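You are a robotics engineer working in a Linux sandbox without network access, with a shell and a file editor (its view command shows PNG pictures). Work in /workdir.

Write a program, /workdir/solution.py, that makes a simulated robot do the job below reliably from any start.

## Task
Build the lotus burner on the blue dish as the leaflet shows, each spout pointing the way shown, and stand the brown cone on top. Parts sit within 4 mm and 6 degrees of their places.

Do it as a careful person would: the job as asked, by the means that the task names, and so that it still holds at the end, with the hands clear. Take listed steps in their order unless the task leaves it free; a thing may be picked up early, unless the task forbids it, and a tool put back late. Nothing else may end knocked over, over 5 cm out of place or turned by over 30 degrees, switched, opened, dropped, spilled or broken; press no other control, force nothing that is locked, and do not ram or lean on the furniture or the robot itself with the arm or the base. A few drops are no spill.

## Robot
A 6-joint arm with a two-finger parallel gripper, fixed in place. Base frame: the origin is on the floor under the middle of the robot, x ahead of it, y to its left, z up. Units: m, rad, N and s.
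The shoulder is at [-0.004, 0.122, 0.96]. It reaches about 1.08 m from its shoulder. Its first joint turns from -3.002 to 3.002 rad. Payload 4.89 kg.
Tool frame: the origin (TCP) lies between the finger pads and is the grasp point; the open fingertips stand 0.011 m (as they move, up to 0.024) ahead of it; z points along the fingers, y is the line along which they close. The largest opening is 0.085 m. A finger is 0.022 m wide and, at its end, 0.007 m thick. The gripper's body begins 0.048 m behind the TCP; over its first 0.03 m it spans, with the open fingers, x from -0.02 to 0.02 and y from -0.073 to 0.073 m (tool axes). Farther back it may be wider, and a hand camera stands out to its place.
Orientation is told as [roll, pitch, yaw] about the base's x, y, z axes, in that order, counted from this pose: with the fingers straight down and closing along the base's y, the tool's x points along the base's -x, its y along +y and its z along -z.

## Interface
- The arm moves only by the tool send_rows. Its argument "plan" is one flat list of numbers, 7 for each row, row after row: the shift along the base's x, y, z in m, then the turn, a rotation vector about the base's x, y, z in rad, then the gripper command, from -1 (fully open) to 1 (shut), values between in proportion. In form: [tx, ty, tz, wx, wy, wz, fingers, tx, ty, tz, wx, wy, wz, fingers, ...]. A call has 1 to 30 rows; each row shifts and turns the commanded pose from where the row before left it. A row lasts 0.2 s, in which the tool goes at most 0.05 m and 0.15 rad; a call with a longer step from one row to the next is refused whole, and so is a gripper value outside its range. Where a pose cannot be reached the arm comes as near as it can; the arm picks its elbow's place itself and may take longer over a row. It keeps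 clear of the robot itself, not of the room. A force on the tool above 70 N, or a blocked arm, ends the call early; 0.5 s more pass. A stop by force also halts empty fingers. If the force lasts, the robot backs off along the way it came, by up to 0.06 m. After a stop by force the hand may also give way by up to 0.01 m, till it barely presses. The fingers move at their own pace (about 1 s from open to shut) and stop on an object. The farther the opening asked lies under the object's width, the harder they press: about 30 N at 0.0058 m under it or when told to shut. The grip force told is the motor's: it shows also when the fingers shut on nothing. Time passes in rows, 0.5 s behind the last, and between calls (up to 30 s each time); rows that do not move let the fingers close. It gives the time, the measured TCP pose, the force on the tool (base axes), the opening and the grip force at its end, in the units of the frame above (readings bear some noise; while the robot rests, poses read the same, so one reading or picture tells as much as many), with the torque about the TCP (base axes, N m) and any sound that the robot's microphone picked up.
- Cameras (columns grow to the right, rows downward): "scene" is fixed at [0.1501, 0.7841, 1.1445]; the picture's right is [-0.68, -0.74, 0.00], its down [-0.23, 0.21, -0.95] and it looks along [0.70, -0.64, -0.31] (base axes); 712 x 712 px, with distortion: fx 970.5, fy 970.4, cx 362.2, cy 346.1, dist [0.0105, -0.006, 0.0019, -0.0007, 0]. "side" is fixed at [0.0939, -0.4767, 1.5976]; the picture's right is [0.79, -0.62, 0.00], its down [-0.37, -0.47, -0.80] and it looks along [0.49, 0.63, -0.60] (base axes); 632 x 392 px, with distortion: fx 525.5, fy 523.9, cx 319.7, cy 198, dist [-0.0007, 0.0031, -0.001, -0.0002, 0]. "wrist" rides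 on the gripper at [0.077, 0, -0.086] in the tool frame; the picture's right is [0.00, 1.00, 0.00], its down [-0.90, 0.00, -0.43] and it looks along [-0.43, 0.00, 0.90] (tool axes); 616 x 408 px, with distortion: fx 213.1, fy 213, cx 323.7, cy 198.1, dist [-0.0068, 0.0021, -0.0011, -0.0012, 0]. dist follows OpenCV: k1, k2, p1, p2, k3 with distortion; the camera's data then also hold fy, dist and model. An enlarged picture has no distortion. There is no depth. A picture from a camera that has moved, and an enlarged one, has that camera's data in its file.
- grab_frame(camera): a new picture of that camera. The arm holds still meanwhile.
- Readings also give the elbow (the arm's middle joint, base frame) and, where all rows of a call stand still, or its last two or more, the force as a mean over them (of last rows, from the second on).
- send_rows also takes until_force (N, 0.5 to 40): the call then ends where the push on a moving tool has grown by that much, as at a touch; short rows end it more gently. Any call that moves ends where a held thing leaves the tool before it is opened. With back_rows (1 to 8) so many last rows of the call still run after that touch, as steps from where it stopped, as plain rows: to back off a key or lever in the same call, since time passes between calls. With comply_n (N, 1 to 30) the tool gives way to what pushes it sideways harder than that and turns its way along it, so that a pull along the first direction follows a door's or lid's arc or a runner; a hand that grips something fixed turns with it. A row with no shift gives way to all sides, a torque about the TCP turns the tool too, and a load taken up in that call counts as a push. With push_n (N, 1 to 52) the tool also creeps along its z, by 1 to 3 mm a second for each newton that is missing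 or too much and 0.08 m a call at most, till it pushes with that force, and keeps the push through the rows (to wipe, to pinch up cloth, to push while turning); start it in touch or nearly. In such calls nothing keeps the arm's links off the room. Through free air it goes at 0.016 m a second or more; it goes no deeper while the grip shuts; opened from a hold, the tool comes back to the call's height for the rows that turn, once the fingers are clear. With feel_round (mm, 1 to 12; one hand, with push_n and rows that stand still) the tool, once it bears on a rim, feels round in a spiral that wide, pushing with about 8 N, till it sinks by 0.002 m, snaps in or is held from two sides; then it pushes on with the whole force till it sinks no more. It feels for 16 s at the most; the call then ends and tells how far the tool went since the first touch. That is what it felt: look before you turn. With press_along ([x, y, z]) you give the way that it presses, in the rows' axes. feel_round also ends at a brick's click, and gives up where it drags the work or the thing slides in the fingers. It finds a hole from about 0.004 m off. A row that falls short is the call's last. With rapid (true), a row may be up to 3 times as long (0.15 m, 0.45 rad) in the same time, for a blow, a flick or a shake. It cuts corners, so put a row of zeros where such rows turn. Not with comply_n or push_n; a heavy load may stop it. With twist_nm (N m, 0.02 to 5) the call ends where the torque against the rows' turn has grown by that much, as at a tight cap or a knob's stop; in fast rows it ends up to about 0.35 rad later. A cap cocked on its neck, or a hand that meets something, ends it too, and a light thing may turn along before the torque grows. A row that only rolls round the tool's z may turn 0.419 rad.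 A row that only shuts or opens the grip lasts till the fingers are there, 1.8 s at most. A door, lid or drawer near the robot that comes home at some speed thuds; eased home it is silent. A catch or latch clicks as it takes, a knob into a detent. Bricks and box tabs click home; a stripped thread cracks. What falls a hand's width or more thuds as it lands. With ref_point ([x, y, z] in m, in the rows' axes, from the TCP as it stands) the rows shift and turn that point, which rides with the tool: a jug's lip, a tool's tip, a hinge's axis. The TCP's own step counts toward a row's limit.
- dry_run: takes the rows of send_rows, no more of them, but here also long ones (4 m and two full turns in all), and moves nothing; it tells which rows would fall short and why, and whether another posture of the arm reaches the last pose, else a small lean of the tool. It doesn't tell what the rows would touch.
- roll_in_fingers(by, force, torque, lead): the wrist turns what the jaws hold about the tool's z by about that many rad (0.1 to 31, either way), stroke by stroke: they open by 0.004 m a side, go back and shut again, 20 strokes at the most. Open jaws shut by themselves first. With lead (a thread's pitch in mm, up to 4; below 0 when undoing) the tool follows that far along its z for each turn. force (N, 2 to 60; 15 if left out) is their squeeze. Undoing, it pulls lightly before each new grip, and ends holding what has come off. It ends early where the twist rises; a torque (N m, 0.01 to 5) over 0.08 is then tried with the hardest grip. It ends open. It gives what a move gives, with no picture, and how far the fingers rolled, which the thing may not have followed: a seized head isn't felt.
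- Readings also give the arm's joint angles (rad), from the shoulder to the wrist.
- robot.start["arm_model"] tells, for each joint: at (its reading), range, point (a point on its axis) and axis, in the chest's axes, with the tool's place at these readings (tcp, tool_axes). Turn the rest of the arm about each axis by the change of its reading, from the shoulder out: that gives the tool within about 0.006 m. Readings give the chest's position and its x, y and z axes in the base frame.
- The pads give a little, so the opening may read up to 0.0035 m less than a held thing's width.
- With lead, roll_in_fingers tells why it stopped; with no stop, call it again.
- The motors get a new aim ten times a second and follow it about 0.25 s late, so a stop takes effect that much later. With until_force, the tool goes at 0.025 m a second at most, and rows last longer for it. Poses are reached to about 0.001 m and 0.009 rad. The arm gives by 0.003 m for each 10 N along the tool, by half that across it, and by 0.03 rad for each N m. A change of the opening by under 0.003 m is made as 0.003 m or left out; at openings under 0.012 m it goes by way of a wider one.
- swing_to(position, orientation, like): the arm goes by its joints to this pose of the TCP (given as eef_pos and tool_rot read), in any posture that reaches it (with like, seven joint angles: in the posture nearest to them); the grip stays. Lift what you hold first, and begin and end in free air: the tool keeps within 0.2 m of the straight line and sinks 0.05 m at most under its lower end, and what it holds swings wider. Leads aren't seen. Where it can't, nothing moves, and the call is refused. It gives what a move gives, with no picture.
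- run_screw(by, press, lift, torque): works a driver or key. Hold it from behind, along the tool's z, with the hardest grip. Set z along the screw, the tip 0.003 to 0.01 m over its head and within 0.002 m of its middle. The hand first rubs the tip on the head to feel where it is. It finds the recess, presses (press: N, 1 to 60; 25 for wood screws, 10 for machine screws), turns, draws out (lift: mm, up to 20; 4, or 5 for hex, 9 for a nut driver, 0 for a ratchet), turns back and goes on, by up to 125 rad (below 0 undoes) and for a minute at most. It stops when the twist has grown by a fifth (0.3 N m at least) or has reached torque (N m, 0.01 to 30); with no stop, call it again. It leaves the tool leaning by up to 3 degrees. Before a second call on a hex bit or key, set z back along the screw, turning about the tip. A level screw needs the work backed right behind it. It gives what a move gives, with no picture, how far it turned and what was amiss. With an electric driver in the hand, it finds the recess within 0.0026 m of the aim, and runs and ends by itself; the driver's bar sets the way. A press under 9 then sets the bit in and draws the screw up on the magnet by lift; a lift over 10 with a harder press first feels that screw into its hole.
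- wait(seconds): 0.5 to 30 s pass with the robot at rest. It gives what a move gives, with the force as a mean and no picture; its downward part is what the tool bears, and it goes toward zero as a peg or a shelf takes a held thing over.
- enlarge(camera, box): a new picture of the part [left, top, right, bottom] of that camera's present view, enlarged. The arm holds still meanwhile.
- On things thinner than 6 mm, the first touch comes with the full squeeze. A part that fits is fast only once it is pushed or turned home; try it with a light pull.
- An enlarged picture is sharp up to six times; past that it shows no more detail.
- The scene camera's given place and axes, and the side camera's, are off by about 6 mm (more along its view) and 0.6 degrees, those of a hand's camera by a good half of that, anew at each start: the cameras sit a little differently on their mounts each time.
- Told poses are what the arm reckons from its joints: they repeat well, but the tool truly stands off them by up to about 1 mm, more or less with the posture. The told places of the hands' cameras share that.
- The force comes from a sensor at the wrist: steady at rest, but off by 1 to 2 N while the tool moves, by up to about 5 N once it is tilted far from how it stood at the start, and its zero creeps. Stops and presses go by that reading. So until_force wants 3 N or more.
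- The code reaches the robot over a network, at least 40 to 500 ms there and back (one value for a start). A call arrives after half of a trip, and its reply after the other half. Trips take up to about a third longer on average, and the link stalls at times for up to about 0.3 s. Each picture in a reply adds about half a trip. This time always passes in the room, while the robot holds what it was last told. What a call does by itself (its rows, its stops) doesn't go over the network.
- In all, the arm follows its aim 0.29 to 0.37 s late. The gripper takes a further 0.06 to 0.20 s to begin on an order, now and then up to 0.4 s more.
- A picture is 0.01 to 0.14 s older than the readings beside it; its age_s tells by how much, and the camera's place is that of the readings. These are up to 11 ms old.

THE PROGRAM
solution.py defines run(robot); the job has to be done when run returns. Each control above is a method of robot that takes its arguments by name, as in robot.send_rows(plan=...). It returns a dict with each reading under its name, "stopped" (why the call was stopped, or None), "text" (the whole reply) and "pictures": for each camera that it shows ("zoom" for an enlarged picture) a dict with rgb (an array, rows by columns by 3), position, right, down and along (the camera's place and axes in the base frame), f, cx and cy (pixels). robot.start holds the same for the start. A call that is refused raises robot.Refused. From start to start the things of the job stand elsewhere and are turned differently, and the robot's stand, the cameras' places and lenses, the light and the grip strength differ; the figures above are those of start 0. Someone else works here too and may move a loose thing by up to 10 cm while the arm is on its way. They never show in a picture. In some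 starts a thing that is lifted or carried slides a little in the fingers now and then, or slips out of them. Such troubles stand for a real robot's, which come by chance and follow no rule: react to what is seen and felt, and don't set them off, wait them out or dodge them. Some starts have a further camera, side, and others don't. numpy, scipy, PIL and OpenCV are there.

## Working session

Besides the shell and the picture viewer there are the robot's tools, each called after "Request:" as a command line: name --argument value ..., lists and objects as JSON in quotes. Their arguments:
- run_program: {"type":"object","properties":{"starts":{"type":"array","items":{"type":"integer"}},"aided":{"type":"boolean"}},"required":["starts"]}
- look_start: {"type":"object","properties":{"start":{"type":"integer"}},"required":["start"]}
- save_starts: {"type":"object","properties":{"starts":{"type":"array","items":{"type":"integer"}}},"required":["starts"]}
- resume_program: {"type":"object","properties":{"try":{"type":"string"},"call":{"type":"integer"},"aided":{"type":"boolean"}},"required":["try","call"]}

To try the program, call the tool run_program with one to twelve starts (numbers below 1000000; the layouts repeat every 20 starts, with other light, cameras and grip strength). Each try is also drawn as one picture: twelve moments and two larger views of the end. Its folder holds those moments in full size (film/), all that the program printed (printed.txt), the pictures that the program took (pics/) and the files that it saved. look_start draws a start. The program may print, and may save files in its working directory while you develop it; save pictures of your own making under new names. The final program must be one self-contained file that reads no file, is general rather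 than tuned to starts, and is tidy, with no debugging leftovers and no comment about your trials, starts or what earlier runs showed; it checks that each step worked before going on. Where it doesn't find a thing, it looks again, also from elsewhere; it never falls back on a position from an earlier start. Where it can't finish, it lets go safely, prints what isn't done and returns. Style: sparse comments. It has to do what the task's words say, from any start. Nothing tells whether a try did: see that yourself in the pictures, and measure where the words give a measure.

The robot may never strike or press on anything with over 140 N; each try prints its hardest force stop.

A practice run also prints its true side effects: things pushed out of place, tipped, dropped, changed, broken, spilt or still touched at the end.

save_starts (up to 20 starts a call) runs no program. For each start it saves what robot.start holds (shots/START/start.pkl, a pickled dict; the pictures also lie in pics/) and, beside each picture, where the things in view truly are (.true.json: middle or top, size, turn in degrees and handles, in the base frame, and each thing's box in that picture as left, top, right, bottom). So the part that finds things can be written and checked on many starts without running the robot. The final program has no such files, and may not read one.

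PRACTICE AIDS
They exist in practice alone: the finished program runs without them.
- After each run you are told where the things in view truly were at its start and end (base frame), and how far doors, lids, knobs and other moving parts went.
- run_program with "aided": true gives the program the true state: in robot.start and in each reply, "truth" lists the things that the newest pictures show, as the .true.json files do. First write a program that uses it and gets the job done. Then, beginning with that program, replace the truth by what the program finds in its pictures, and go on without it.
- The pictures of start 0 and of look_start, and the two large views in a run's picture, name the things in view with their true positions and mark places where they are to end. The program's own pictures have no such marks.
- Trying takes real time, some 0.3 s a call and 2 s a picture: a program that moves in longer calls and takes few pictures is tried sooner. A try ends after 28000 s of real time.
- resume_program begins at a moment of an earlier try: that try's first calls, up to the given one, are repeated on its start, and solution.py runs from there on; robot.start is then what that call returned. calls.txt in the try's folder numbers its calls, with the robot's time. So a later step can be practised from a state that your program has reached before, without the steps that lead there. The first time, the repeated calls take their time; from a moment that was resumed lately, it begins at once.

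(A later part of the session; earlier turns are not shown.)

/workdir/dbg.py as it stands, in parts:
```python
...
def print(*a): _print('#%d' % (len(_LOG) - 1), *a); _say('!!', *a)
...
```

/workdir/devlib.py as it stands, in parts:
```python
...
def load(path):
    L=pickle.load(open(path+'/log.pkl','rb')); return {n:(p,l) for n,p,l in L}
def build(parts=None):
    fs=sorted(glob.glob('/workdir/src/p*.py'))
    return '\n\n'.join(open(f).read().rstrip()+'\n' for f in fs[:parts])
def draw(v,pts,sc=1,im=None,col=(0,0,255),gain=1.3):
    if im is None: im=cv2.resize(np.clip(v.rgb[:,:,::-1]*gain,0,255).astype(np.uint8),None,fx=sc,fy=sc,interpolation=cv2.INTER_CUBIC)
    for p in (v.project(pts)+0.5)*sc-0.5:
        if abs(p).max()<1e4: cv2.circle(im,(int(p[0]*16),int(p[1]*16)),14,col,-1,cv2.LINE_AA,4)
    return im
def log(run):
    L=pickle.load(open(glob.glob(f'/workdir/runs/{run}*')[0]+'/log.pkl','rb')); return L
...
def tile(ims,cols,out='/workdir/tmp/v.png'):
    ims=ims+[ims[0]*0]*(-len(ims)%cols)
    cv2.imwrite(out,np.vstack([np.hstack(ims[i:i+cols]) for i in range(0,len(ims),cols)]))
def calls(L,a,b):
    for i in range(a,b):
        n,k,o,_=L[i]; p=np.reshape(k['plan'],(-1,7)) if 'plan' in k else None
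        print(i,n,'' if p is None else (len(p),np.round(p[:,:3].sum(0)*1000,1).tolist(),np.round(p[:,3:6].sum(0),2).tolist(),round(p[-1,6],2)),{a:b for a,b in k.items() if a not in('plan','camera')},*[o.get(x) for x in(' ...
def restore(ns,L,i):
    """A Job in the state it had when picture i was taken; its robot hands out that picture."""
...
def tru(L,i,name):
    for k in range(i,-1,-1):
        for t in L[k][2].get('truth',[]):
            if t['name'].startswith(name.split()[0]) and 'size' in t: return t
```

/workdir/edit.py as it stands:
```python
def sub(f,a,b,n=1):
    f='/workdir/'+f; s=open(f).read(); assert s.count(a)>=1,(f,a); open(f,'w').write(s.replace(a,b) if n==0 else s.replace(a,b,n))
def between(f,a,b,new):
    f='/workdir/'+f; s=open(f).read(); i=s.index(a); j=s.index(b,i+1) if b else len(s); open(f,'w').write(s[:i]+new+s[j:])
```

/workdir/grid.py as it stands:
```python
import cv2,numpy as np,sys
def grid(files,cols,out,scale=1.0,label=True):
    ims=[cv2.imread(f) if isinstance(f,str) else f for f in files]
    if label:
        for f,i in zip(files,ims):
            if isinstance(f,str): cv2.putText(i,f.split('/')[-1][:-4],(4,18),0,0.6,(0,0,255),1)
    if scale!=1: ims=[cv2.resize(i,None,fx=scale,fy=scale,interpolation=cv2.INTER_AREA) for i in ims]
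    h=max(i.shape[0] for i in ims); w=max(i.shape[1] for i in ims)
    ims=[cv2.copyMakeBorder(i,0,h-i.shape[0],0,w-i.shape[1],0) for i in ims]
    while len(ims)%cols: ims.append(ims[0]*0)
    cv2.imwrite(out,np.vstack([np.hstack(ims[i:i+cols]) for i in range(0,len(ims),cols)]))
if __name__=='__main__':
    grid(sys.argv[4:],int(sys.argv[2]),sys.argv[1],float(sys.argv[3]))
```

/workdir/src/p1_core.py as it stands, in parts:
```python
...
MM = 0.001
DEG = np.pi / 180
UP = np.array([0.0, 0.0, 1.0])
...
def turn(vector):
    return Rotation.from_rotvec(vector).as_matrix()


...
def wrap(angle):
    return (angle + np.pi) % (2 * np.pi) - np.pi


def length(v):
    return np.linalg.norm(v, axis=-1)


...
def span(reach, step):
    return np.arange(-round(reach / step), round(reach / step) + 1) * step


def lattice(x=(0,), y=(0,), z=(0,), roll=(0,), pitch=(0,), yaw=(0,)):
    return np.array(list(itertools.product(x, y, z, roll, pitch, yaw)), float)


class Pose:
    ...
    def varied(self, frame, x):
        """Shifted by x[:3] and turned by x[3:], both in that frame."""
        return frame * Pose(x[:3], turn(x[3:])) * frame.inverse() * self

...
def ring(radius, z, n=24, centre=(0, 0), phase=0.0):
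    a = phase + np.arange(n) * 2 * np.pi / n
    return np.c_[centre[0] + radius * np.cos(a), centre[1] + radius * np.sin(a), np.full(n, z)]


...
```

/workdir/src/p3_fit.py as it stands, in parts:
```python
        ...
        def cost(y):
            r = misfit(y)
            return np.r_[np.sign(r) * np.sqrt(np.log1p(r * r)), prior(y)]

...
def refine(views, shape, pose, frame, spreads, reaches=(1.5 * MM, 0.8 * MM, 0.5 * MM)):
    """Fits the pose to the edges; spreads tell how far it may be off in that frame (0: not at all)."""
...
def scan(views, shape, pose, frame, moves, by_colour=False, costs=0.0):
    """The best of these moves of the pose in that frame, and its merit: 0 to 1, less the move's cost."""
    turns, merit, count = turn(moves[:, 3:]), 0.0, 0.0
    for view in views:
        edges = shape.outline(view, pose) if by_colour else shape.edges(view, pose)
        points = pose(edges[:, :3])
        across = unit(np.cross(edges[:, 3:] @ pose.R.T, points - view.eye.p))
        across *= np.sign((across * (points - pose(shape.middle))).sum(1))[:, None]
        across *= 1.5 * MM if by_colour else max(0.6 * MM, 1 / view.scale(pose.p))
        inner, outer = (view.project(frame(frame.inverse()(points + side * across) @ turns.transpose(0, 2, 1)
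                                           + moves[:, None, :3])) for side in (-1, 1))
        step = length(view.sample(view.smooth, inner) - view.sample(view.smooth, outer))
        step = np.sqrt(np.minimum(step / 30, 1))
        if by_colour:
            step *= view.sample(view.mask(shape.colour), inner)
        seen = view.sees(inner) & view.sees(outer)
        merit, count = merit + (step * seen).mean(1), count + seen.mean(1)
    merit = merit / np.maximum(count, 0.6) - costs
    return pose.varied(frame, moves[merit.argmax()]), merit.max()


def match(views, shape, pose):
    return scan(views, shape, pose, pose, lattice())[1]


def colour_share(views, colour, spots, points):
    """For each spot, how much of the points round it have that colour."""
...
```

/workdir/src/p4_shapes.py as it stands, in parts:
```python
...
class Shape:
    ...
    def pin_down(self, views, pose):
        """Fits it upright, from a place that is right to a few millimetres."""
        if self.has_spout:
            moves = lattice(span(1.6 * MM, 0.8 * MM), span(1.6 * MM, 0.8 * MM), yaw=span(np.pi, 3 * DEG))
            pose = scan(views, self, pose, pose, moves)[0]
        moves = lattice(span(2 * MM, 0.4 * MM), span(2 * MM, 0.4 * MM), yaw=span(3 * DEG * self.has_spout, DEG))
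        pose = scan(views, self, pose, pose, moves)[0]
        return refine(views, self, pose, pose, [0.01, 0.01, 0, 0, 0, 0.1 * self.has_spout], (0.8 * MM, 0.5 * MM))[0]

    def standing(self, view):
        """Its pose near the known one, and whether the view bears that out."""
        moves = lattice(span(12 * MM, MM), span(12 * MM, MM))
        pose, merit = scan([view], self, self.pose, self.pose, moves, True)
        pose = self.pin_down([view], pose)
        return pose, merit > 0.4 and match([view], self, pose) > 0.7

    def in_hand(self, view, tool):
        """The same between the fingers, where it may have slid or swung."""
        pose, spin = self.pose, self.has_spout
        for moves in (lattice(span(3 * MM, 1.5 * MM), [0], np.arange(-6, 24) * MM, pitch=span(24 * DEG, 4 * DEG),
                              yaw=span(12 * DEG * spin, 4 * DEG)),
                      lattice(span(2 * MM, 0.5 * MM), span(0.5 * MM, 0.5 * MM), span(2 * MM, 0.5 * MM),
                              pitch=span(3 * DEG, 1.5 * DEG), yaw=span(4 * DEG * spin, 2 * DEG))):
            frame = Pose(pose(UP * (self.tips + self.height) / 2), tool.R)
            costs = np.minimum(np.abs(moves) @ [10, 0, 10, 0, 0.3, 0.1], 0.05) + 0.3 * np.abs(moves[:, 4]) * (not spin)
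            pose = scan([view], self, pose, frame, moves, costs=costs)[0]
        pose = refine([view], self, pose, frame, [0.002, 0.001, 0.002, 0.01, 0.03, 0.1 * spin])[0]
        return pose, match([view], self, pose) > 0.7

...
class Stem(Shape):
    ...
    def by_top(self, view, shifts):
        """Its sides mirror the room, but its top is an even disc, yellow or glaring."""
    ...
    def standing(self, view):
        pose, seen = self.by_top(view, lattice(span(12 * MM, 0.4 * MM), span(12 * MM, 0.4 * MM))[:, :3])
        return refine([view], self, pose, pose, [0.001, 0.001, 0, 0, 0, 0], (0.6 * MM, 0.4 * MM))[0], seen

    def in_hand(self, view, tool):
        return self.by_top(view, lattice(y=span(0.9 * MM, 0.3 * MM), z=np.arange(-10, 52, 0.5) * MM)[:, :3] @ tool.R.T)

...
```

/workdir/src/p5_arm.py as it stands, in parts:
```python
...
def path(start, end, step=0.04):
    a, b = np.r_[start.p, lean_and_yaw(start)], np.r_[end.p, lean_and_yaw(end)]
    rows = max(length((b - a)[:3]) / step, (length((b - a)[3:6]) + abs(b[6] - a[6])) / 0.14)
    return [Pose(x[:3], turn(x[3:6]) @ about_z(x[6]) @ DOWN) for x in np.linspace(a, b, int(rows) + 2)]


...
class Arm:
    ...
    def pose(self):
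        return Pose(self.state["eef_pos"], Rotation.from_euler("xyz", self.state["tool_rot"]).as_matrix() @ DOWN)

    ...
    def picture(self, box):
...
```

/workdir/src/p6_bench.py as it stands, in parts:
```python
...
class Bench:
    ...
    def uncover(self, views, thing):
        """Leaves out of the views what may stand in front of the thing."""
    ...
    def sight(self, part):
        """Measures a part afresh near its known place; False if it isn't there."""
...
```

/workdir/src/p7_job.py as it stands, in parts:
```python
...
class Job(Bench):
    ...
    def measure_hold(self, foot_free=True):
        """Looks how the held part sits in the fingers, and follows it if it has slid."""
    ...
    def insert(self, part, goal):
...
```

```bash
cd /workdir && ls runs | tail -12; for s in 122 126 129; do echo == $s; cat runs/010_start$s/printed.txt | head -20; done; echo; sed -n 1,200p runs/010_start129/detail.txt | head -60; tail -30 runs/010_start122/detail.txt
```

```text
008_start120
009_start113
010_start121
010_start122
010_start123
010_start124
010_start125
010_start126
010_start127
010_start128
010_start129
010_start130
== 122
#169 hold yellow bowl True [-1.16  0.59  1.23] [-0.15 -3.05  0.11]
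#202 hold pink bowl True [1.4  0.19 2.58] [-0.01  3.07  0.22]
#264 the green bowl does not sit right any more
#287 not found: green bowl
#287 Not done: green bowl
#287 TRUE sho 0.0, med 0.0, lon 0.0, gre 1.1/-0, yel 1.2/1, pin 1.0/1, bro 1.0
#287 cpu 44 calls 288
== 126
#13 the arm fell short
Traceback (most recent call last):
  File "solution.py", line 1145, in build
    self.step()
    ~~~~~~~~~^^
  File "solution.py", line 1115, in step
    return self.survey()
           ~~~~~~~~~~~^^
  File "solution.py", line 1187, in f
    r = old(s, *a, **k); after(s, a, r, pre); return r
  File "solution.py", line 817, in survey
    self.calibrate(views)
    ~~~~~~~~~~~~~~^^^^^^^
  File "solution.py", line 1187, in f
    r = old(s, *a, **k); after(s, a, r, pre); return r
  File "solution.py", line 779, in calibrate
    if self.face(middle, yaw, pitch, distance):
       ~~~~~~~~~^^^^^^^^^^^^^^^^^^^^^^^^^^^^^^
  File "solution.py", line 696, in face
    self.travel(target)
== 129
#78 the medium stem does not sit right
#91 the medium stem is not between the fingers
#115 not found: medium stem
#115 Not done: medium stem, long stem, green bowl, yellow bowl, pink bowl, brown cone
#115 TRUE sho 0.0, med 0.0, lon 150.2, gre 153.4/-63, yel 212.7/42, pin 221.8/-73, bro 277.9
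#115 cpu 18 calls 116

#20 cal [815.74 254.59 739.92] -89.9 [ 0.25 -1.36  3.47 -1.86 -1.59 -1.99]
#20 survey [('sho', [655.0, 390.0]), ('med', [780.0, 419.0]), ('lon', [825.0, 420.0]), ('gre', [670.0, 178.0]), ('yel', [702.0, 90.0]), ('pin', [797.0, 85.0]), ('bro', [660.0, 428.0])] ['leaflet', 'rack']
#20 grasp short stem yaw 98 room 12.0
#20 grasp medium stem yaw 149 room 11.8
#20 grasp long stem yaw 98 room 12.0
#20 grasp short stem yaw 98 room 12.0
#23 grasp short stem yaw 98 room 12.0
#25   sight short stem True 0.95 0.84 [0.27 0.17] 0.0 vs truth [-0.3  0.  -0.1] 
#29   sight short stem True 0.98 0.9 [-0.04 -0.5 ] 0.0 vs truth [-0.3 -0.5 -0.1] 
#34   hold True 0.98 0.9 foot [-0.   0.9  0.5] rot [ 0. -0.  0.] w 0.0115 vs truth [-0.3 -0.7  0. ] 
#36   dish True 0.97 [-0.04  0.24 -0.06]
#37   hold True 0.84 0.97 foot [-0.  -0.3 -1.5] rot [ 0. -0. -0.] w 0.0115 vs truth [-0.2 -0.4  0.9] 
#39   hold True 0.86 0.97 foot [-0.3  0.   1.5] rot [ 0.37 -0.37  0.  ] w 0.0115 vs truth [-0.8 -0.5  0.3] 
#42   hold True 0.88 0.97 foot [ 0.  -0.3 -0. ] rot [ 0.  0. -0.] w 0.0115 vs truth [-0.5 -0.1  0.7] 
#45   feel False [-0.05  0.22  0.61] F [-0.3, -0.1, 0.0]
#49   sight short stem True 0.88 0.94 [ 0.05 -0.1 ] 0.0 vs truth [-0.  -0.2 -0.1] 
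#49 PLACED short stem [-0.12 -0.    0.    0.    0.   90.1 ] t 92.5
#49 grasp medium stem yaw 149 room 11.8
#49 grasp long stem yaw 98 room 12.0
#49 grasp medium stem yaw 149 room 11.8
#52 grasp medium stem yaw 149 room 11.8
#54   sight medium stem True 0.88 0.91 [0.4  0.22] 0.0 vs truth [-0.2 -0.4 -0.1] 
#58   sight medium stem True 0.88 0.67 [0.26 0.13] 0.0 vs truth [ 0.  -0.3 -0.1] 
#63   hold True 0.88 0.67 foot [-0.  -0.9  0.5] rot [-0. -0.  0.] w 0.0122 vs truth [ 0.2  0.  -0.3] 
#65   dish True 0.98 [ 0.03 -0.17  0.07]
#66   hold True 0.96 0.98 foot [ 0.   0.9 -0.5] rot [-0. -0.  0.] w 0.0115 vs truth [-0.2 -0.5  0.1] 
#68   hold True 0.88 0.98 foot [-0.   0.  -0.5] rot [-0.  0. -0.] w 0.0115 vs truth [-0.2 -0.2  0. ] 
#71   hold True 0.96 0.98 foot [0.  0.3 0.5] rot [-0.21  0.    0.  ] w 0.0115 vs truth [ 0.3 -0.5  0.3] 
#74   feel False [-0.06 -0.23  0.  ] F [-0.3, -0.1, -0.5]
#78   sight medium stem True 0.96 0.24 [-6.25  6.86] 0.0 vs truth [-6.5  6.3 -0.1] 
#78 !! the medium stem does not sit right
#79 grasp medium stem yaw 150 room 12.0
#79 grasp long stem yaw 149 room 12.0
#79 grasp medium stem yaw 150 room 12.0
#82 grasp medium stem yaw 150 room 12.0
#84   sight medium stem True 0.96 0.28 [-9.82  5.99] 0.0 vs truth [-16.3  12.3  -0.1] 
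#85 grasp medium stem yaw 150 room 10.8
#87   sight medium stem True 0.65 0.38 [-2.47  1.36] 0.0 vs truth [-18.7  13.6  -0.1] 
#91   sight medium stem False 0.63 0.21 [-10.02  -5.07] 0.0 vs truth [-18.7  13.6  -0.1] 
#91 !! the medium stem is not between the fingers
#115 !! not found: medium stem
#115 !! Not done: medium stem, long stem, green bowl, yellow bowl, pink bowl, brown cone
#115 !! TRUE sho 0.0, med 0.0, lon 150.2, gre 153.4/-63, yel 212.7/42, pin 221.8/-73, bro 277.9
#115 !! cpu 18 calls 116
#217 grasp brown cone yaw -77 room 12.0
#219   sight brown cone True 0.99 0.78 [ 0.27 -1.1 ] 0.0 vs truth [ 1.3 -1.2  0.9] 
#224   sight brown cone True 0.97 0.77 [ 0.01 -0.34] 0.0 vs truth [ 1.3 -1.5  0.9] 
#229   hold True 0.98 0.76 foot [ 0.4   0.33 -0.37] rot [-0.07  0.71  0.  ] w 0.0183 vs truth [ 1.2 -1.4  1. ] 
#231   dish True 0.99 [0.17 0.09 0.05]
#232   sight pink bowl True 0.97 0.93 [0.01 0.26] -0.6 vs truth [ 1.  -0.5  0.9] -0.7
#233   hold True 1.0 0.8 foot [0.04 0.14 0.66] rot [-0.04  0.35  0.  ] w 0.0183 vs truth [ 1.4 -1.4  0.5] 
#235   hold True 0.99 0.85 foot [-0.29 -0.22  0.31] rot [-0.02  0.32  0.  ] w 0.0183 vs truth [ 1.4 -1.1  1. ] 
#239   hold True 0.98 0.83 foot [-0.03  0.15 -0.04] rot [-0.04  0.38 -0.  ] w 0.0183 vs truth [ 1.  -1.2  0.6] 
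#242   feel False [ 0.3  -0.28  0.26] F [0.0, -0.6, 0.4]
#246   sight brown cone True 0.98 0.78 [-0.21  0.15] 0.0 vs truth [ 0.7 -0.6  0.9] 
#246 PLACED brown cone [-0.24 -0.31 -0.    0.    0.   90.16] t 383.4
#248   dish True 0.99 [ 0.07 -0.06 -0.06]
#249   sight green bowl True 0.96 0.94 [ 0.58 -0.28] 179.8 vs truth [12.1 -3.4  0.9] -180.0
#250   sight yellow bowl True 0.96 0.88 [0.12 0.28] 0.2 vs truth [ 0.3 -0.4  0.9] -0.0
#251   sight pink bowl True 0.97 0.89 [0.17 0.05] 0.3 vs truth [ 1.2 -0.5  0.9] -0.5
#252   sight brown cone True 0.91 0.67 [2.21 0.15] 0.0 vs truth [ 2.9 -0.6  0.9] 
#254   dish True 1.0 [-0.08  0.08  0.08]
#255   sight green bowl True 0.95 0.96 [-0.21 -0.08] -0.1 vs truth [12.  -3.5  0.9] -179.9
#257   dish True 0.98 [0.02 0.03 0.01]
#258   sight green bowl True 0.94 0.96 [0.19 0.02] -0.1 vs truth [12.2 -3.5  0.9] 180.0
#260   dish True 0.98 [ 0.04 -0.02 -0.09]
#261   sight green bowl False 0.39 0.39 [-0.31  0.22] -0.2 vs truth [12.2 -3.5  0.9] 179.9
#263   dish True 0.97 [ 0.07 -0.19  0.01]
#264   sight green bowl False 0.35 0.36 [1.33 0.88] -177.1 vs truth [12.  -3.6  0.9] 179.9
#264 !! the green bowl does not sit right any more
#287 !! not found: green bowl
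#287 !! Not done: green bowl
#287 !! TRUE sho 0.0, med 0.0, lon 0.0, gre 1.1/-0, yel 1.2/1, pin 1.0/1, bro 1.0
#287 !! cpu 44 calls 288
```

```bash
cd /workdir && cat > tmp/a.py <<'E'
import sys; sys.path.insert(0,'/workdir')
from devlib import *
exec(build())
L=log('010_start129'); ims=[]
for i in (78,84,87):
    j=restore(globals(),L,i); v=j.arm.picture([0]*4); ims.append(draw(v,j.parts[1].pose(j.parts[1].marks[:,:3]),1,gain=1))
L=log('010_start122')
for i in (249,255,258):
    j=restore(globals(),L,i); v=j.arm.picture([0]*4); j.uncover([v],j.parts[3]); im=draw(v,j.parts[3].pose(j.parts[3].marks[:,:3]),1,gain=1); im[v.hidden>0]//=2; ims.append(im)
tile(ims,3)
E
python3 tmp/a.py; python3 - <<'E'
import sys; sys.path.insert(0,'/workdir')
from devlib import *
L=log('010_start126'); calls(L,1,len(L))
E
```

```text
1 send_rows (3, [0.0, 0.0, 40.0], [0.0, 0.0, 0.0], np.float64(-1.0)) {} 1.3 [0.4678, -0.0592, 1.0973] [-0.1, -0.2, -0.2] 0.0853 0.0 None
2 grab_frame  {} None
3 send_rows (12, [259.4, 79.2, -77.3], [-0.0, -0.0, 0.0], np.float64(-1.0)) {} 4.7 [0.7267, 0.0193, 1.0197] [0.1, -0.1, 0.6] 0.0853 0.0 None
4 enlarge  {'box': [123, 0, 517, 261]} None
5 send_rows (4, [-3.6, 97.9, 0.3], [-0.0, -0.0, 0.0], np.float64(-1.0)) {} 7.2 [0.7233, 0.1177, 1.0195] [0.2, -0.4, -0.3] 0.0853 0.1 None
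6 enlarge  {'box': [123, 0, 517, 261]} None
7 send_rows (5, [-0.2, 129.5, 0.5], [-0.0, -0.0, 0.0], np.float64(-1.0)) {} 9.1 [0.7232, 0.2478, 1.0202] [-0.1, 0.0, -0.1] 0.0853 0.0 None
8 enlarge  {'box': [123, 0, 517, 261]} None
9 send_rows (18, [-0.1, -520.6, 0.0], [0.0, 0.0, 0.0], np.float64(-1.0)) {} 14.4 [0.7234, -0.2719, 1.0205] [-0.1, 0.0, 0.0] 0.0853 0.1 None
10 enlarge  {'box': [123, 0, 517, 261]} None
11 send_rows (5, [-0.3, 149.1, 0.0], [-0.0, 0.0, -0.0], np.float64(-1.0)) {} 16.2 [0.723, -0.1227, 1.0211] [-0.6, -0.1, 0.2] 0.0853 0.1 None
12 enlarge  {'box': [123, 0, 517, 261]} None
13 send_rows (12, [145.9, 122.5, -129.1], [0.0, 0.3, 0.0], np.float64(-1.0)) {} 18.9 [0.854, -0.012, 1.0202] [-0.6, -0.1, 0.3] 0.0853 0.0 None
14 send_rows (4, [0.0, 0.0, 30.0], [0.0, 0.0, 0.0], np.float64(-1.0)) {} 20.8 [0.8524, -0.0126, 1.027] [-0.2, 0.3, -0.4] 0.0853 0.0 None
```

View /workdir/tmp/v.png

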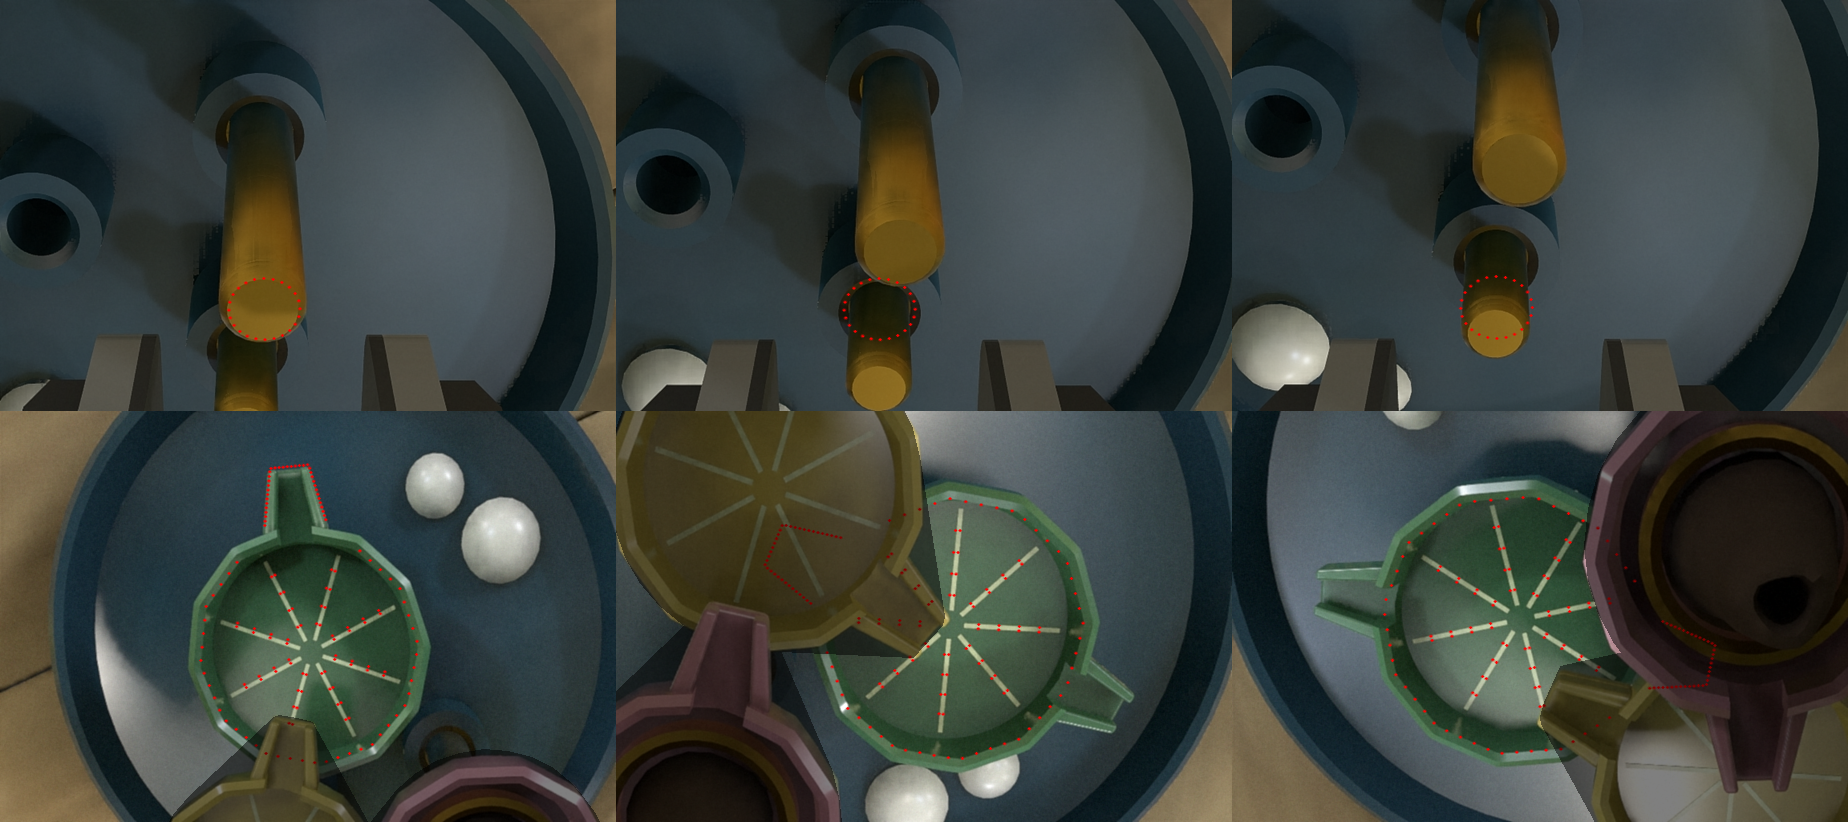

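```bash
cd /workdir && cat > reg.py <<'E'
"""offline regression of sight / measure_hold over logged pictures"""
import sys,re,time
from devlib import *
from multiprocessing import Pool
exec(build())
def err(part,t):
    c=part.pose(UP*(0.042 if 'cone' in part.name else part.height)/2+np.array([0.006*part.has_spout,0,0]))
    return (c-t['centre'])*1000, (wrap(part.pose.heading-t['yaw']*DEG)/DEG if part.has_spout else 0.0)
def one(d):
    cv2.setNumThreads(1)
    L=pickle.load(open(d+'/log.pkl','rb')); out=[]
    for l in open(d+'/detail.txt'):
        m=re.match(r'#(\d+)\s+(sight (\w+ \w+)|hold) (True|False)',l)
        if not m: continue
        i=int(m[1])
        if 'snap' not in L[i][2]: continue
        kind='sight' if m[3] else 'hold'
        if kind not in sys.argv: continue
        j=restore(globals(),L,i); part=[p for p in j.parts if p.name==m[3]][0] if m[3] else j.arm.held
        t=tru(L,i,part.name)
        if t is None or part.pose is None: continue
        before=err(part,t); t0=time.time(); h=part.pose
        r=j.sight(part) if m[3] else j.measure_hold('lift' not in L[i][2]['snap']['by'])
        e=err(part,t)
        out.append((d[-12:],i,kind,part.name,bool(r),before,e,part.pose.tilt/DEG-t.get('tilt',0),time.time()-t0))
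    return out
if __name__=='__main__':
    ds=[d for a in sys.argv[1:] if a[0]=='0' for d in sorted(glob.glob(f'runs/{a}*')) if os.path.exists(d+'/detail.txt') and os.path.exists(d+'/log.pkl')]
    with Pool(2) as p: R=sum(p.map(one,ds,1),[])
    for r in R:
        if not r[4] or length(r[6][0])>2.8 or abs(r[6][1])>2.5 or abs(r[7])>2.5: print(*r[:5],'before',r[5][0].round(1),round(r[5][1]),'after',r[6][0].round(1),round(r[6][1],1),'dtilt',round(r[7],1))
    for k in ('sight','hold'):
        for n in ('stem','bowl','cone'):
            q=[r for r in R if r[2]==k and n in r[3] and r[4]]
            if q: print(k,n,len(q),'pos med/95',np.percentile([length(r[6][0]) for r in q],[50,95]),'yaw',np.percentile([abs(r[6][1]) for r in q],[50,95]),'tilt',np.percentile([abs(r[7]) for r in q],[50,95]),'t',round(np.mean([r[8] for r in q]),2))
E
time python3 reg.py 008 010 sight hold; python3 - <<'E'
import sys; sys.path.insert(0,'/workdir')
from devlib import *
L=log('010_start121'); calls(L,243,252); print(tru(L,len(L)-1,'brown')); print(tru(L,len(L)-1,'green'))
E
```

```text
008_start114 175 sight yellow bowl False before [ 94.6 -28.2  -0.7] -6 after [ 94.6 -28.2  -0.7] -6.0 dtilt 0.0
008_start115 100 sight medium stem True before [0.5 0.8 0.7] 0 after [11.7 -4.8  0.7] 0.0 dtilt 0.0
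008_start119 101 sight medium stem True before [0.1 0.6 1. ] 0 after [-3.4  9.5  1. ] 0.0 dtilt 0.0
008_start120 77 hold medium stem True before [ 0.3 -0.5 36.4] 0 after [-4.1  1.2  0.6] 0.0 dtilt 6.3
008_start120 145 sight green bowl False before [-60.4   5.7   0.3] -1 after [-60.4   5.7   0.3] -0.6 dtilt 0.0
010_start122 249 sight green bowl True before [0.1 0.5 0.9] 0 after [12.1 -3.4  0.9] -180.0 dtilt 0.0
010_start122 252 sight brown cone True before [ 0.7 -0.8  0.9] 0 after [ 2.9 -0.6  0.9] 0.0 dtilt 0.0
010_start122 255 sight green bowl True before [12.2 -3.4  0.9] -180 after [12.  -3.5  0.9] -179.9 dtilt 0.0
010_start122 258 sight green bowl True before [12.  -3.5  0.9] -180 after [12.2 -3.5  0.9] 180.0 dtilt 0.2
010_start122 261 sight green bowl False before [12.2 -3.5  0.9] 180 after [12.2 -3.5  0.9] 179.9 dtilt 0.2
010_start122 264 sight green bowl False before [12.  -3.6  0.9] 180 after [12.  -3.6  0.9] 179.9 dtilt 0.2
010_start123 210 sight pink bowl False before [-31.   43.1   0.1] 142 after [-31.   43.1   0.1] 142.1 dtilt 0.0
010_start123 284 hold brown cone True before [-0.2 -1.4  1.4] 0 after [-0.5 -1.9  2. ] 0.0 dtilt 0.4
010_start127 158 sight yellow bowl False before [ 57.6 -13.7   0.3] -132 after [ 57.6 -13.7   0.3] -132.2 dtilt 0.0
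010_start128 273 hold brown cone True before [0.4 0.8 3.2] 0 after [0.5 0.8 2.7] 0.0 dtilt -0.9
010_start129 78 sight medium stem True before [-0.2 -0.6 -0.1] 0 after [-6.5  6.3 -0.1] 0.0 dtilt 0.0
010_start129 84 sight medium stem True before [-6.5  6.3 -0.1] 0 after [-16.3  12.3  -0.1] 0.0 dtilt 0.0
010_start129 87 sight medium stem True before [-16.3  12.3  -0.1] 0 after [-18.7  13.6  -0.1] 0.0 dtilt 0.0
010_start129 91 sight medium stem False before [-18.7  13.6  -0.1] 0 after [-18.7  13.6  -0.1] 0.0 dtilt 0.0
sight stem 203 pos med/95 [0.81 1.73] yaw [0. 0.] tilt [0. 0.] t 0.05
sight bowl 191 pos med/95 [1.   1.81] yaw [0.28 0.84] tilt [0.   0.02] t 0.34
sight cone 54 pos med/95 [1.1  2.27] yaw [0. 0.] tilt [0. 0.] t 0.13
hold stem 185 pos med/95 [0.93 1.95] yaw [0. 0.] tilt [0.27 1.  ] t 0.03
hold bowl 168 pos med/95 [1.11 1.81] yaw [0.34 0.78] tilt [0.37 0.84] t 1.17
hold cone 55 pos med/95 [1.35 2.41] yaw [0. 0.] tilt [0.57 1.5 ] t 0.08
243 send_rows (1, [0.0, 0.0, 0.0], [0.0, 0.0, 0.0], np.float64(1.0)) {} 358.6 [0.6301, 0.4202, 0.7788] [0.0, 0.5, 0.3] 0.0179 21.8 None
244 send_rows (1, [0.0, 0.0, 0.0], [0.0, 0.0, 0.0], np.float64(1.0)) {} 359.6 [0.6301, 0.4202, 0.7788] [-0.4, 0.8, 0.6] 0.0179 21.7 None
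245 send_rows (7, [0.0, 0.0, 55.0], [0.0, 0.0, 0.0], np.float64(1.0)) {} 361.6 [0.63, 0.4204, 0.8338] [0.0, 0.5, -0.2] 0.0179 21.9 None
246 enlarge  {'box': [294, 181, 354, 279]} None
247 send_rows (21, [91.1, -55.7, 127.9], [0.01, -0.01, -0.01], np.float64(1.0)) {} 364.3 [0.688, 0.3853, 0.8419] [-0.6, 0.5, 0.3] 0.0 18.0 stopped in row 9: the held thing left the tool; the commanded pose is now the measured one
248 wait  {'seconds': 0.5} 365.4 [0.688, 0.3853, 0.842] [-0.5, 0.5, 0.4] 0.0 17.6 None
249 wait  {'seconds': 1.0} 367.0 [0.688, 0.3853, 0.8419] [-0.7, 0.6, 0.3] 0.0 17.6 None
250 send_rows (4, [0.0, 0.0, 30.0], [0.0, 0.0, 0.0], np.float64(1.0)) {} 368.5 [0.6877, 0.385, 0.8722] [-0.1, 0.7, -0.2] 0.0 17.6 None
251 send_rows (3, [0.0, 0.0, 50.7], [0.0, 0.0, 0.0], np.float64(1.0)) {} 369.8 [0.6876, 0.3852, 0.9229] [-0.6, 0.7, -0.1] 0.0 17.8 None
{'name': 'brown smoke-fall cone', 'centre': [0.646, 0.43, 0.749], 'size': [0.024, 0.024, 0.042], 'yaw': 69.0, 'tilt': 100, 'foot_top_z': [0.729, 0.768]}
{'name': 'green leaf bowl', 'centre': [0.677, 0.298, 0.796], 'size': [0.069, 0.057, 0.03], 'yaw': 167.0, 'tilt': 0, 'foot_top_z': [0.781, 0.811]}
real	2m35.848s
user	4m26.282s
sys	0m30.424s
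```

```bash
cd /workdir && python3 - <<'E'
from edit import *
between('src/p4_shapes.py','''    def standing(self, view):
        pose, seen = self.by_top''','''    def in_hand(self, view, tool):
        return self.by_top''','''    def standing(self, view):
        for reach in (2.4 * MM, 12 * MM):
            pose, seen = self.by_top(view, lattice(span(reach, 0.4 * MM), span(reach, 0.4 * MM))[:, :3])
            pose, share = refine([view], self, pose, pose, [0.001, 0.001, 0, 0, 0, 0], (0.6 * MM, 0.4 * MM))
            if seen and share > 0.45:
                return pose, True
        return pose, False

''')
between('src/p3_fit.py','''    merit = merit / np.maximum(count, 0.6) - costs''','''def match''','''    best = np.argmax((merit - 0.4 * count) / np.maximum(count.max(), 0.6) - costs)
    return pose.varied(frame, moves[best]), merit[best] / max(count[best], 0.6)


''')
sub('src/p3_fit.py','"""The best of these moves of the pose in that frame, and its merit: 0 to 1, less the move\'s cost."""','"""The best of these moves of the pose in that frame, and its merit from 0 to 1. What is hidden counts as poor."""')
E
grep -h "sight .* stem True" runs/008*/detail.txt runs/010*/detail.txt | awk '{print $7}' | sort -n | head -20 | tr '\n' ' '; time python3 reg.py 008 010 sight hold
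```

```text
0.24 0.28 0.3 0.33 0.36 0.36 0.38 0.38 0.38 0.4 0.41 0.42 0.45 0.46 0.48 0.48 0.48 0.49 0.53 0.58 008_start113 148 sight short stem False before [-0.2  0.3  0.3] 0 after [-0.2  0.3  0.3] 0.0 dtilt 0.0
008_start113 248 hold brown cone True before [-0.1 -0.2  0.1] 0 after [ 0.6 -4.1 -9.5] 0.0 dtilt 4.2
008_start114 175 sight yellow bowl False before [ 94.6 -28.2  -0.7] -6 after [ 94.6 -28.2  -0.7] -6.0 dtilt 0.0
008_start114 216 sight medium stem False before [-1.3  0.  -0.4] 0 after [-1.3  0.  -0.4] 0.0 dtilt 0.0
008_start114 250 sight long stem False before [-0.6 -0.2 -0.4] 0 after [-0.6 -0.2 -0.4] 0.0 dtilt 0.0
008_start117 59 sight short stem False before [0.  0.3 0.7] 0 after [0.  0.3 0.7] 0.0 dtilt 0.0
008_start117 172 hold yellow bowl True before [0.1 0.  0.6] -1 after [ 2.6 -0.6 -2.2] -0.2 dtilt 3.4
008_start117 209 sight long stem False before [-0.9 -0.3  0.3] 0 after [-0.9 -0.3  0.3] 0.0 dtilt 0.0
008_start117 249 hold brown cone True before [-0.6 -0.6  1.1] 0 after [ 0.   3.2 -6.1] 0.0 dtilt 4.3
008_start118 193 sight medium stem False before [ 0.1 -0.  -0.2] 0 after [ 0.1 -0.  -0.2] 0.0 dtilt 0.0
008_start119 266 hold brown cone True before [0.8 0.  1.4] 0 after [ 0.7  3.6 -3.3] 0.0 dtilt 3.7
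008_start119 270 hold brown cone True before [0.4 6.1 2.7] 0 after [ 0.   9.5 -3.5] 0.0 dtilt -2.0
008_start120 77 hold medium stem True before [ 0.3 -0.5 36.4] 0 after [-4.1  1.2  0.6] 0.0 dtilt 6.3
008_start120 145 sight green bowl False before [-60.4   5.7   0.3] -1 after [-60.4   5.7   0.3] -0.6 dtilt 0.0
008_start120 308 hold brown cone True before [ 0.3 -0.6  3.4] 0 after [ 0.1 -0.9 -8.6] 0.0 dtilt 3.9
010_start122 252 sight brown cone True before [ 0.7 -0.8  0.9] 0 after [ 2.9 -0.6  0.9] 0.0 dtilt 0.0
010_start122 261 sight green bowl False before [12.2 -3.5  0.9] 180 after [12.2 -3.5  0.9] 179.9 dtilt 0.2
010_start122 264 sight green bowl False before [12.  -3.6  0.9] 180 after [12.  -3.6  0.9] 179.9 dtilt 0.2
010_start123 210 sight pink bowl False before [-31.   43.1   0.1] 142 after [-31.   43.1   0.1] 142.1 dtilt 0.0
010_start125 112 sight long stem False before [-0.4  0.7  0.1] 0 after [-0.4  0.7  0.1] 0.0 dtilt 0.0
010_start125 153 sight short stem False before [ 0.5 -0.3  0.1] 0 after [ 0.5 -0.3  0.1] 0.0 dtilt 0.0
010_start125 254 hold brown cone True before [ 0.5 -0.7 -0.1] 0 after [ 1.3 -2.7 -8.4] 0.0 dtilt 4.1
010_start127 158 sight yellow bowl False before [ 57.6 -13.7   0.3] -132 after [ 57.6 -13.7   0.3] -132.2 dtilt 0.0
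010_start127 254 hold brown cone True before [ 0.6 -1.  -0.3] 0 after [ 1.7 -4.2 -7.1] 0.0 dtilt 0.3
010_start127 261 hold brown cone True before [ 0.4 -0.8 -0.1] 0 after [ 1.8 -3.1 -4.9] 0.0 dtilt -0.8
010_start129 84 sight medium stem False before [-6.5  6.3 -0.1] 0 after [-6.5  6.3 -0.1] 0.0 dtilt 0.0
010_start129 87 sight medium stem False before [-16.3  12.3  -0.1] 0 after [-16.3  12.3  -0.1] 0.0 dtilt 0.0
010_start129 91 sight medium stem False before [-18.7  13.6  -0.1] 0 after [-18.7  13.6  -0.1] 0.0 dtilt 0.0
010_start130 238 hold brown cone True before [-0.1  0.  -0.4] 0 after [ 3.6 -0.8 -7.6] 0.0 dtilt 0.5
010_start130 247 hold brown cone True before [-0.7  0.1  1.7] 0 after [-3.4  0.5 -6.7] 0.0 dtilt 4.4
sight stem 193 pos med/95 [0.79 1.6 ] yaw [0. 0.] tilt [0. 0.] t 0.02
sight bowl 191 pos med/95 [1.   1.77] yaw [0.27 0.8 ] tilt [0.   0.02] t 0.34
sight cone 54 pos med/95 [1.1  2.27] yaw [0. 0.] tilt [0. 0.] t 0.13
hold stem 185 pos med/95 [0.93 1.95] yaw [0. 0.] tilt [0.27 1.  ] t 0.03
hold bowl 168 pos med/95 [1.11 1.84] yaw [0.34 0.79] tilt [0.38 0.85] t 1.17
hold cone 55 pos med/95 [1.44 8.74] yaw [0. 0.] tilt [0.65 4.12] t 0.08
real	2m33.315s
user	4m18.310s
sys	0m31.079s
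```

```bash
cd /workdir && python3 - <<'E'
from edit import *
between('src/p4_shapes.py','''    def standing(self, view):
        for reach''','''    def in_hand(self, view, tool):
        return self.by_top''','''    def standing(self, view):
        for reach, least in ((2.4 * MM, 0.2), (12 * MM, 0.45)):
            pose, seen = self.by_top(view, lattice(span(reach, 0.4 * MM), span(reach, 0.4 * MM))[:, :3])
            pose, share = refine([view], self, pose, pose, [0.001, 0.001, 0, 0, 0, 0], (0.6 * MM, 0.4 * MM))
            if seen and share > least:
                return pose, True
        return pose, False

''')
between('src/p3_fit.py','''    best = np.argmax((merit''','''def match''','''    merit = merit / np.maximum(count, 0.6) - costs
    return pose.varied(frame, moves[merit.argmax()]), merit.max()


''')
sub('src/p3_fit.py','"""The best of these moves of the pose in that frame, and its merit from 0 to 1. What is hidden counts as poor."""','"""The best of these moves of the pose in that frame, and its merit: 0 to 1, less the move\'s cost."""')
sub('src/p4_shapes.py','''            pose = scan(views, self, pose, pose, moves)[0]
        moves = lattice(span(2 * MM, 0.4''','''            spouts = pose(turn(moves[:, 3:]) @ self.spout.mean(0))
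            pose = scan(views, self, pose, pose, moves,
                        costs=-0.2 * colour_share(views, self.colour, spouts, ring(2 * MM, 0, 4)))[0]
        moves = lattice(span(2 * MM, 0.4''')
E
time python3 reg.py 008 010 sight
```

```text
008_start113 206 sight pink bowl True before [-0.4 -0.2 -0.2] 0 after [ 0.2  0.1 -0.2] 4.5 dtilt 0.0
008_start114 175 sight yellow bowl False before [ 94.6 -28.2  -0.7] -6 after [ 94.6 -28.2  -0.7] -6.0 dtilt 0.0
008_start114 285 sight pink bowl True before [-0.2  1.5  1.1] 0 after [-1.5  0.7  1.1] -12.9 dtilt 0.0
008_start115 231 sight pink bowl True before [-0.4 -0.1 -0.8] -1 after [-0.8 -0.3 -0.8] -8.2 dtilt 0.0
008_start116 208 sight pink bowl True before [-0.6 -2.  -0.2] 0 after [ 0.1 -2.  -0.2] 4.0 dtilt 0.0
008_start116 211 sight pink bowl True before [-0.3 -1.8 -0.2] 0 after [ 0.4 -1.8 -0.2] 5.2 dtilt 0.0
008_start117 200 sight pink bowl True before [-0.1  0.5  0.2] 1 after [-0.2 -0.1  0.2] -3.6 dtilt 0.0
008_start117 223 sight pink bowl True before [-0.2 -0.9 -0.3] 0 after [ 0.2 -0.7 -0.3] 4.9 dtilt 0.0
008_start118 181 sight yellow bowl True before [ 0.   1.2 -0.7] 0 after [ 0.5  1.3 -0.7] -4.1 dtilt 0.0
008_start119 215 sight pink bowl True before [1.1 1.2 0.4] 1 after [0.7 1.7 0.4] 5.3 dtilt 0.0
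008_start120 145 sight green bowl False before [-60.4   5.7   0.3] -1 after [-60.4   5.7   0.3] -0.6 dtilt 0.0
008_start120 251 sight pink bowl True before [1.  0.  0.3] 0 after [ 1.5 -0.3  0.3] -4.7 dtilt 0.0
010_start122 252 sight brown cone True before [ 0.7 -0.8  0.9] 0 after [ 2.9 -0.6  0.9] 0.0 dtilt 0.0
010_start122 261 sight green bowl False before [12.2 -3.5  0.9] 180 after [12.2 -3.5  0.9] 179.9 dtilt 0.2
010_start122 264 sight green bowl False before [12.  -3.6  0.9] 180 after [12.  -3.6  0.9] 179.9 dtilt 0.2
010_start123 210 sight pink bowl False before [-31.   43.1   0.1] 142 after [-31.   43.1   0.1] 142.1 dtilt 0.0
010_start124 209 sight pink bowl True before [ 0.7  0.4 -0. ] 0 after [ 1.2 -0.3 -0. ] -3.6 dtilt 0.0
010_start124 213 sight pink bowl True before [ 0.8 -0.1 -0. ] 0 after [ 0.4  0.2 -0. ] 7.1 dtilt 0.0
010_start127 158 sight yellow bowl False before [ 57.6 -13.7   0.3] -132 after [ 57.6 -13.7   0.3] -132.2 dtilt 0.0
010_start127 240 sight pink bowl True before [ 0.2 -0.4  0.3] 0 after [-0.6 -0.6  0.3] -6.0 dtilt 0.0
010_start128 248 sight pink bowl True before [ 1.2 -1.6  1. ] 0 after [1.1 0.1 1. ] 3.7 dtilt 0.0
010_start129 84 sight medium stem True before [-6.5  6.3 -0.1] 0 after [-7.3  6.4 -0.1] 0.0 dtilt 0.0
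010_start129 87 sight medium stem True before [-16.3  12.3  -0.1] 0 after [-18.6  13.9  -0.1] 0.0 dtilt 0.0
010_start129 91 sight medium stem False before [-18.7  13.6  -0.1] 0 after [-18.7  13.6  -0.1] 0.0 dtilt 0.0
sight stem 203 pos med/95 [0.8  1.62] yaw [0. 0.] tilt [0. 0.] t 0.02
sight bowl 191 pos med/95 [1.  1.8] yaw [0.29 4.05] tilt [0.   0.02] t 0.35
sight cone 54 pos med/95 [1.1  2.27] yaw [0. 0.] tilt [0. 0.] t 0.13
real	0m47.990s
user	1m24.154s
sys	0m3.505s
```

```bash
cd /workdir && python3 - <<'E'
from edit import *
between('src/p4_shapes.py','''            moves = lattice(span(1.6 * MM, 0.8 * MM), span(1.6 * MM, 0.8 * MM), yaw''','''        moves = lattice(span(2 * MM, 0.4''','''            spins = span(np.pi, 3 * DEG)
            spouts = pose(turn(np.outer(spins, UP)) @ self.spout.mean(0))
            shown = maximum_filter1d(colour_share(views, self.colour, spouts, ring(2 * MM, 0, 4)), 15, mode="wrap")
            moves = lattice(span(1.6 * MM, 0.8 * MM), span(1.6 * MM, 0.8 * MM), yaw=spins)
            pose = scan(views, self, pose, pose, moves, costs=-0.1 * np.resize(shown, len(moves)))[0]
''')
E
time python3 reg.py 008 010 sight
```

```text
008_start114 175 sight yellow bowl False before [ 94.6 -28.2  -0.7] -6 after [ 94.6 -28.2  -0.7] -6.0 dtilt 0.0
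008_start120 145 sight green bowl False before [-60.4   5.7   0.3] -1 after [-60.4   5.7   0.3] -0.6 dtilt 0.0
010_start122 252 sight brown cone True before [ 0.7 -0.8  0.9] 0 after [ 2.9 -0.6  0.9] 0.0 dtilt 0.0
010_start122 261 sight green bowl False before [12.2 -3.5  0.9] 180 after [12.2 -3.5  0.9] 179.9 dtilt 0.2
010_start122 264 sight green bowl False before [12.  -3.6  0.9] 180 after [12.  -3.6  0.9] 179.9 dtilt 0.2
010_start123 210 sight pink bowl False before [-31.   43.1   0.1] 142 after [-31.   43.1   0.1] 142.1 dtilt 0.0
010_start127 158 sight yellow bowl False before [ 57.6 -13.7   0.3] -132 after [ 57.6 -13.7   0.3] -132.2 dtilt 0.0
010_start129 84 sight medium stem True before [-6.5  6.3 -0.1] 0 after [-7.3  6.4 -0.1] 0.0 dtilt 0.0
010_start129 87 sight medium stem True before [-16.3  12.3  -0.1] 0 after [-18.6  13.9  -0.1] 0.0 dtilt 0.0
010_start129 91 sight medium stem False before [-18.7  13.6  -0.1] 0 after [-18.7  13.6  -0.1] 0.0 dtilt 0.0
sight stem 203 pos med/95 [0.8  1.62] yaw [0. 0.] tilt [0. 0.] t 0.02
sight bowl 191 pos med/95 [1.   1.77] yaw [0.27 0.8 ] tilt [0.   0.02] t 0.34
sight cone 54 pos med/95 [1.1  2.27] yaw [0. 0.] tilt [0. 0.] t 0.13
real	0m46.870s
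user	1m22.477s
sys	0m3.149s
```

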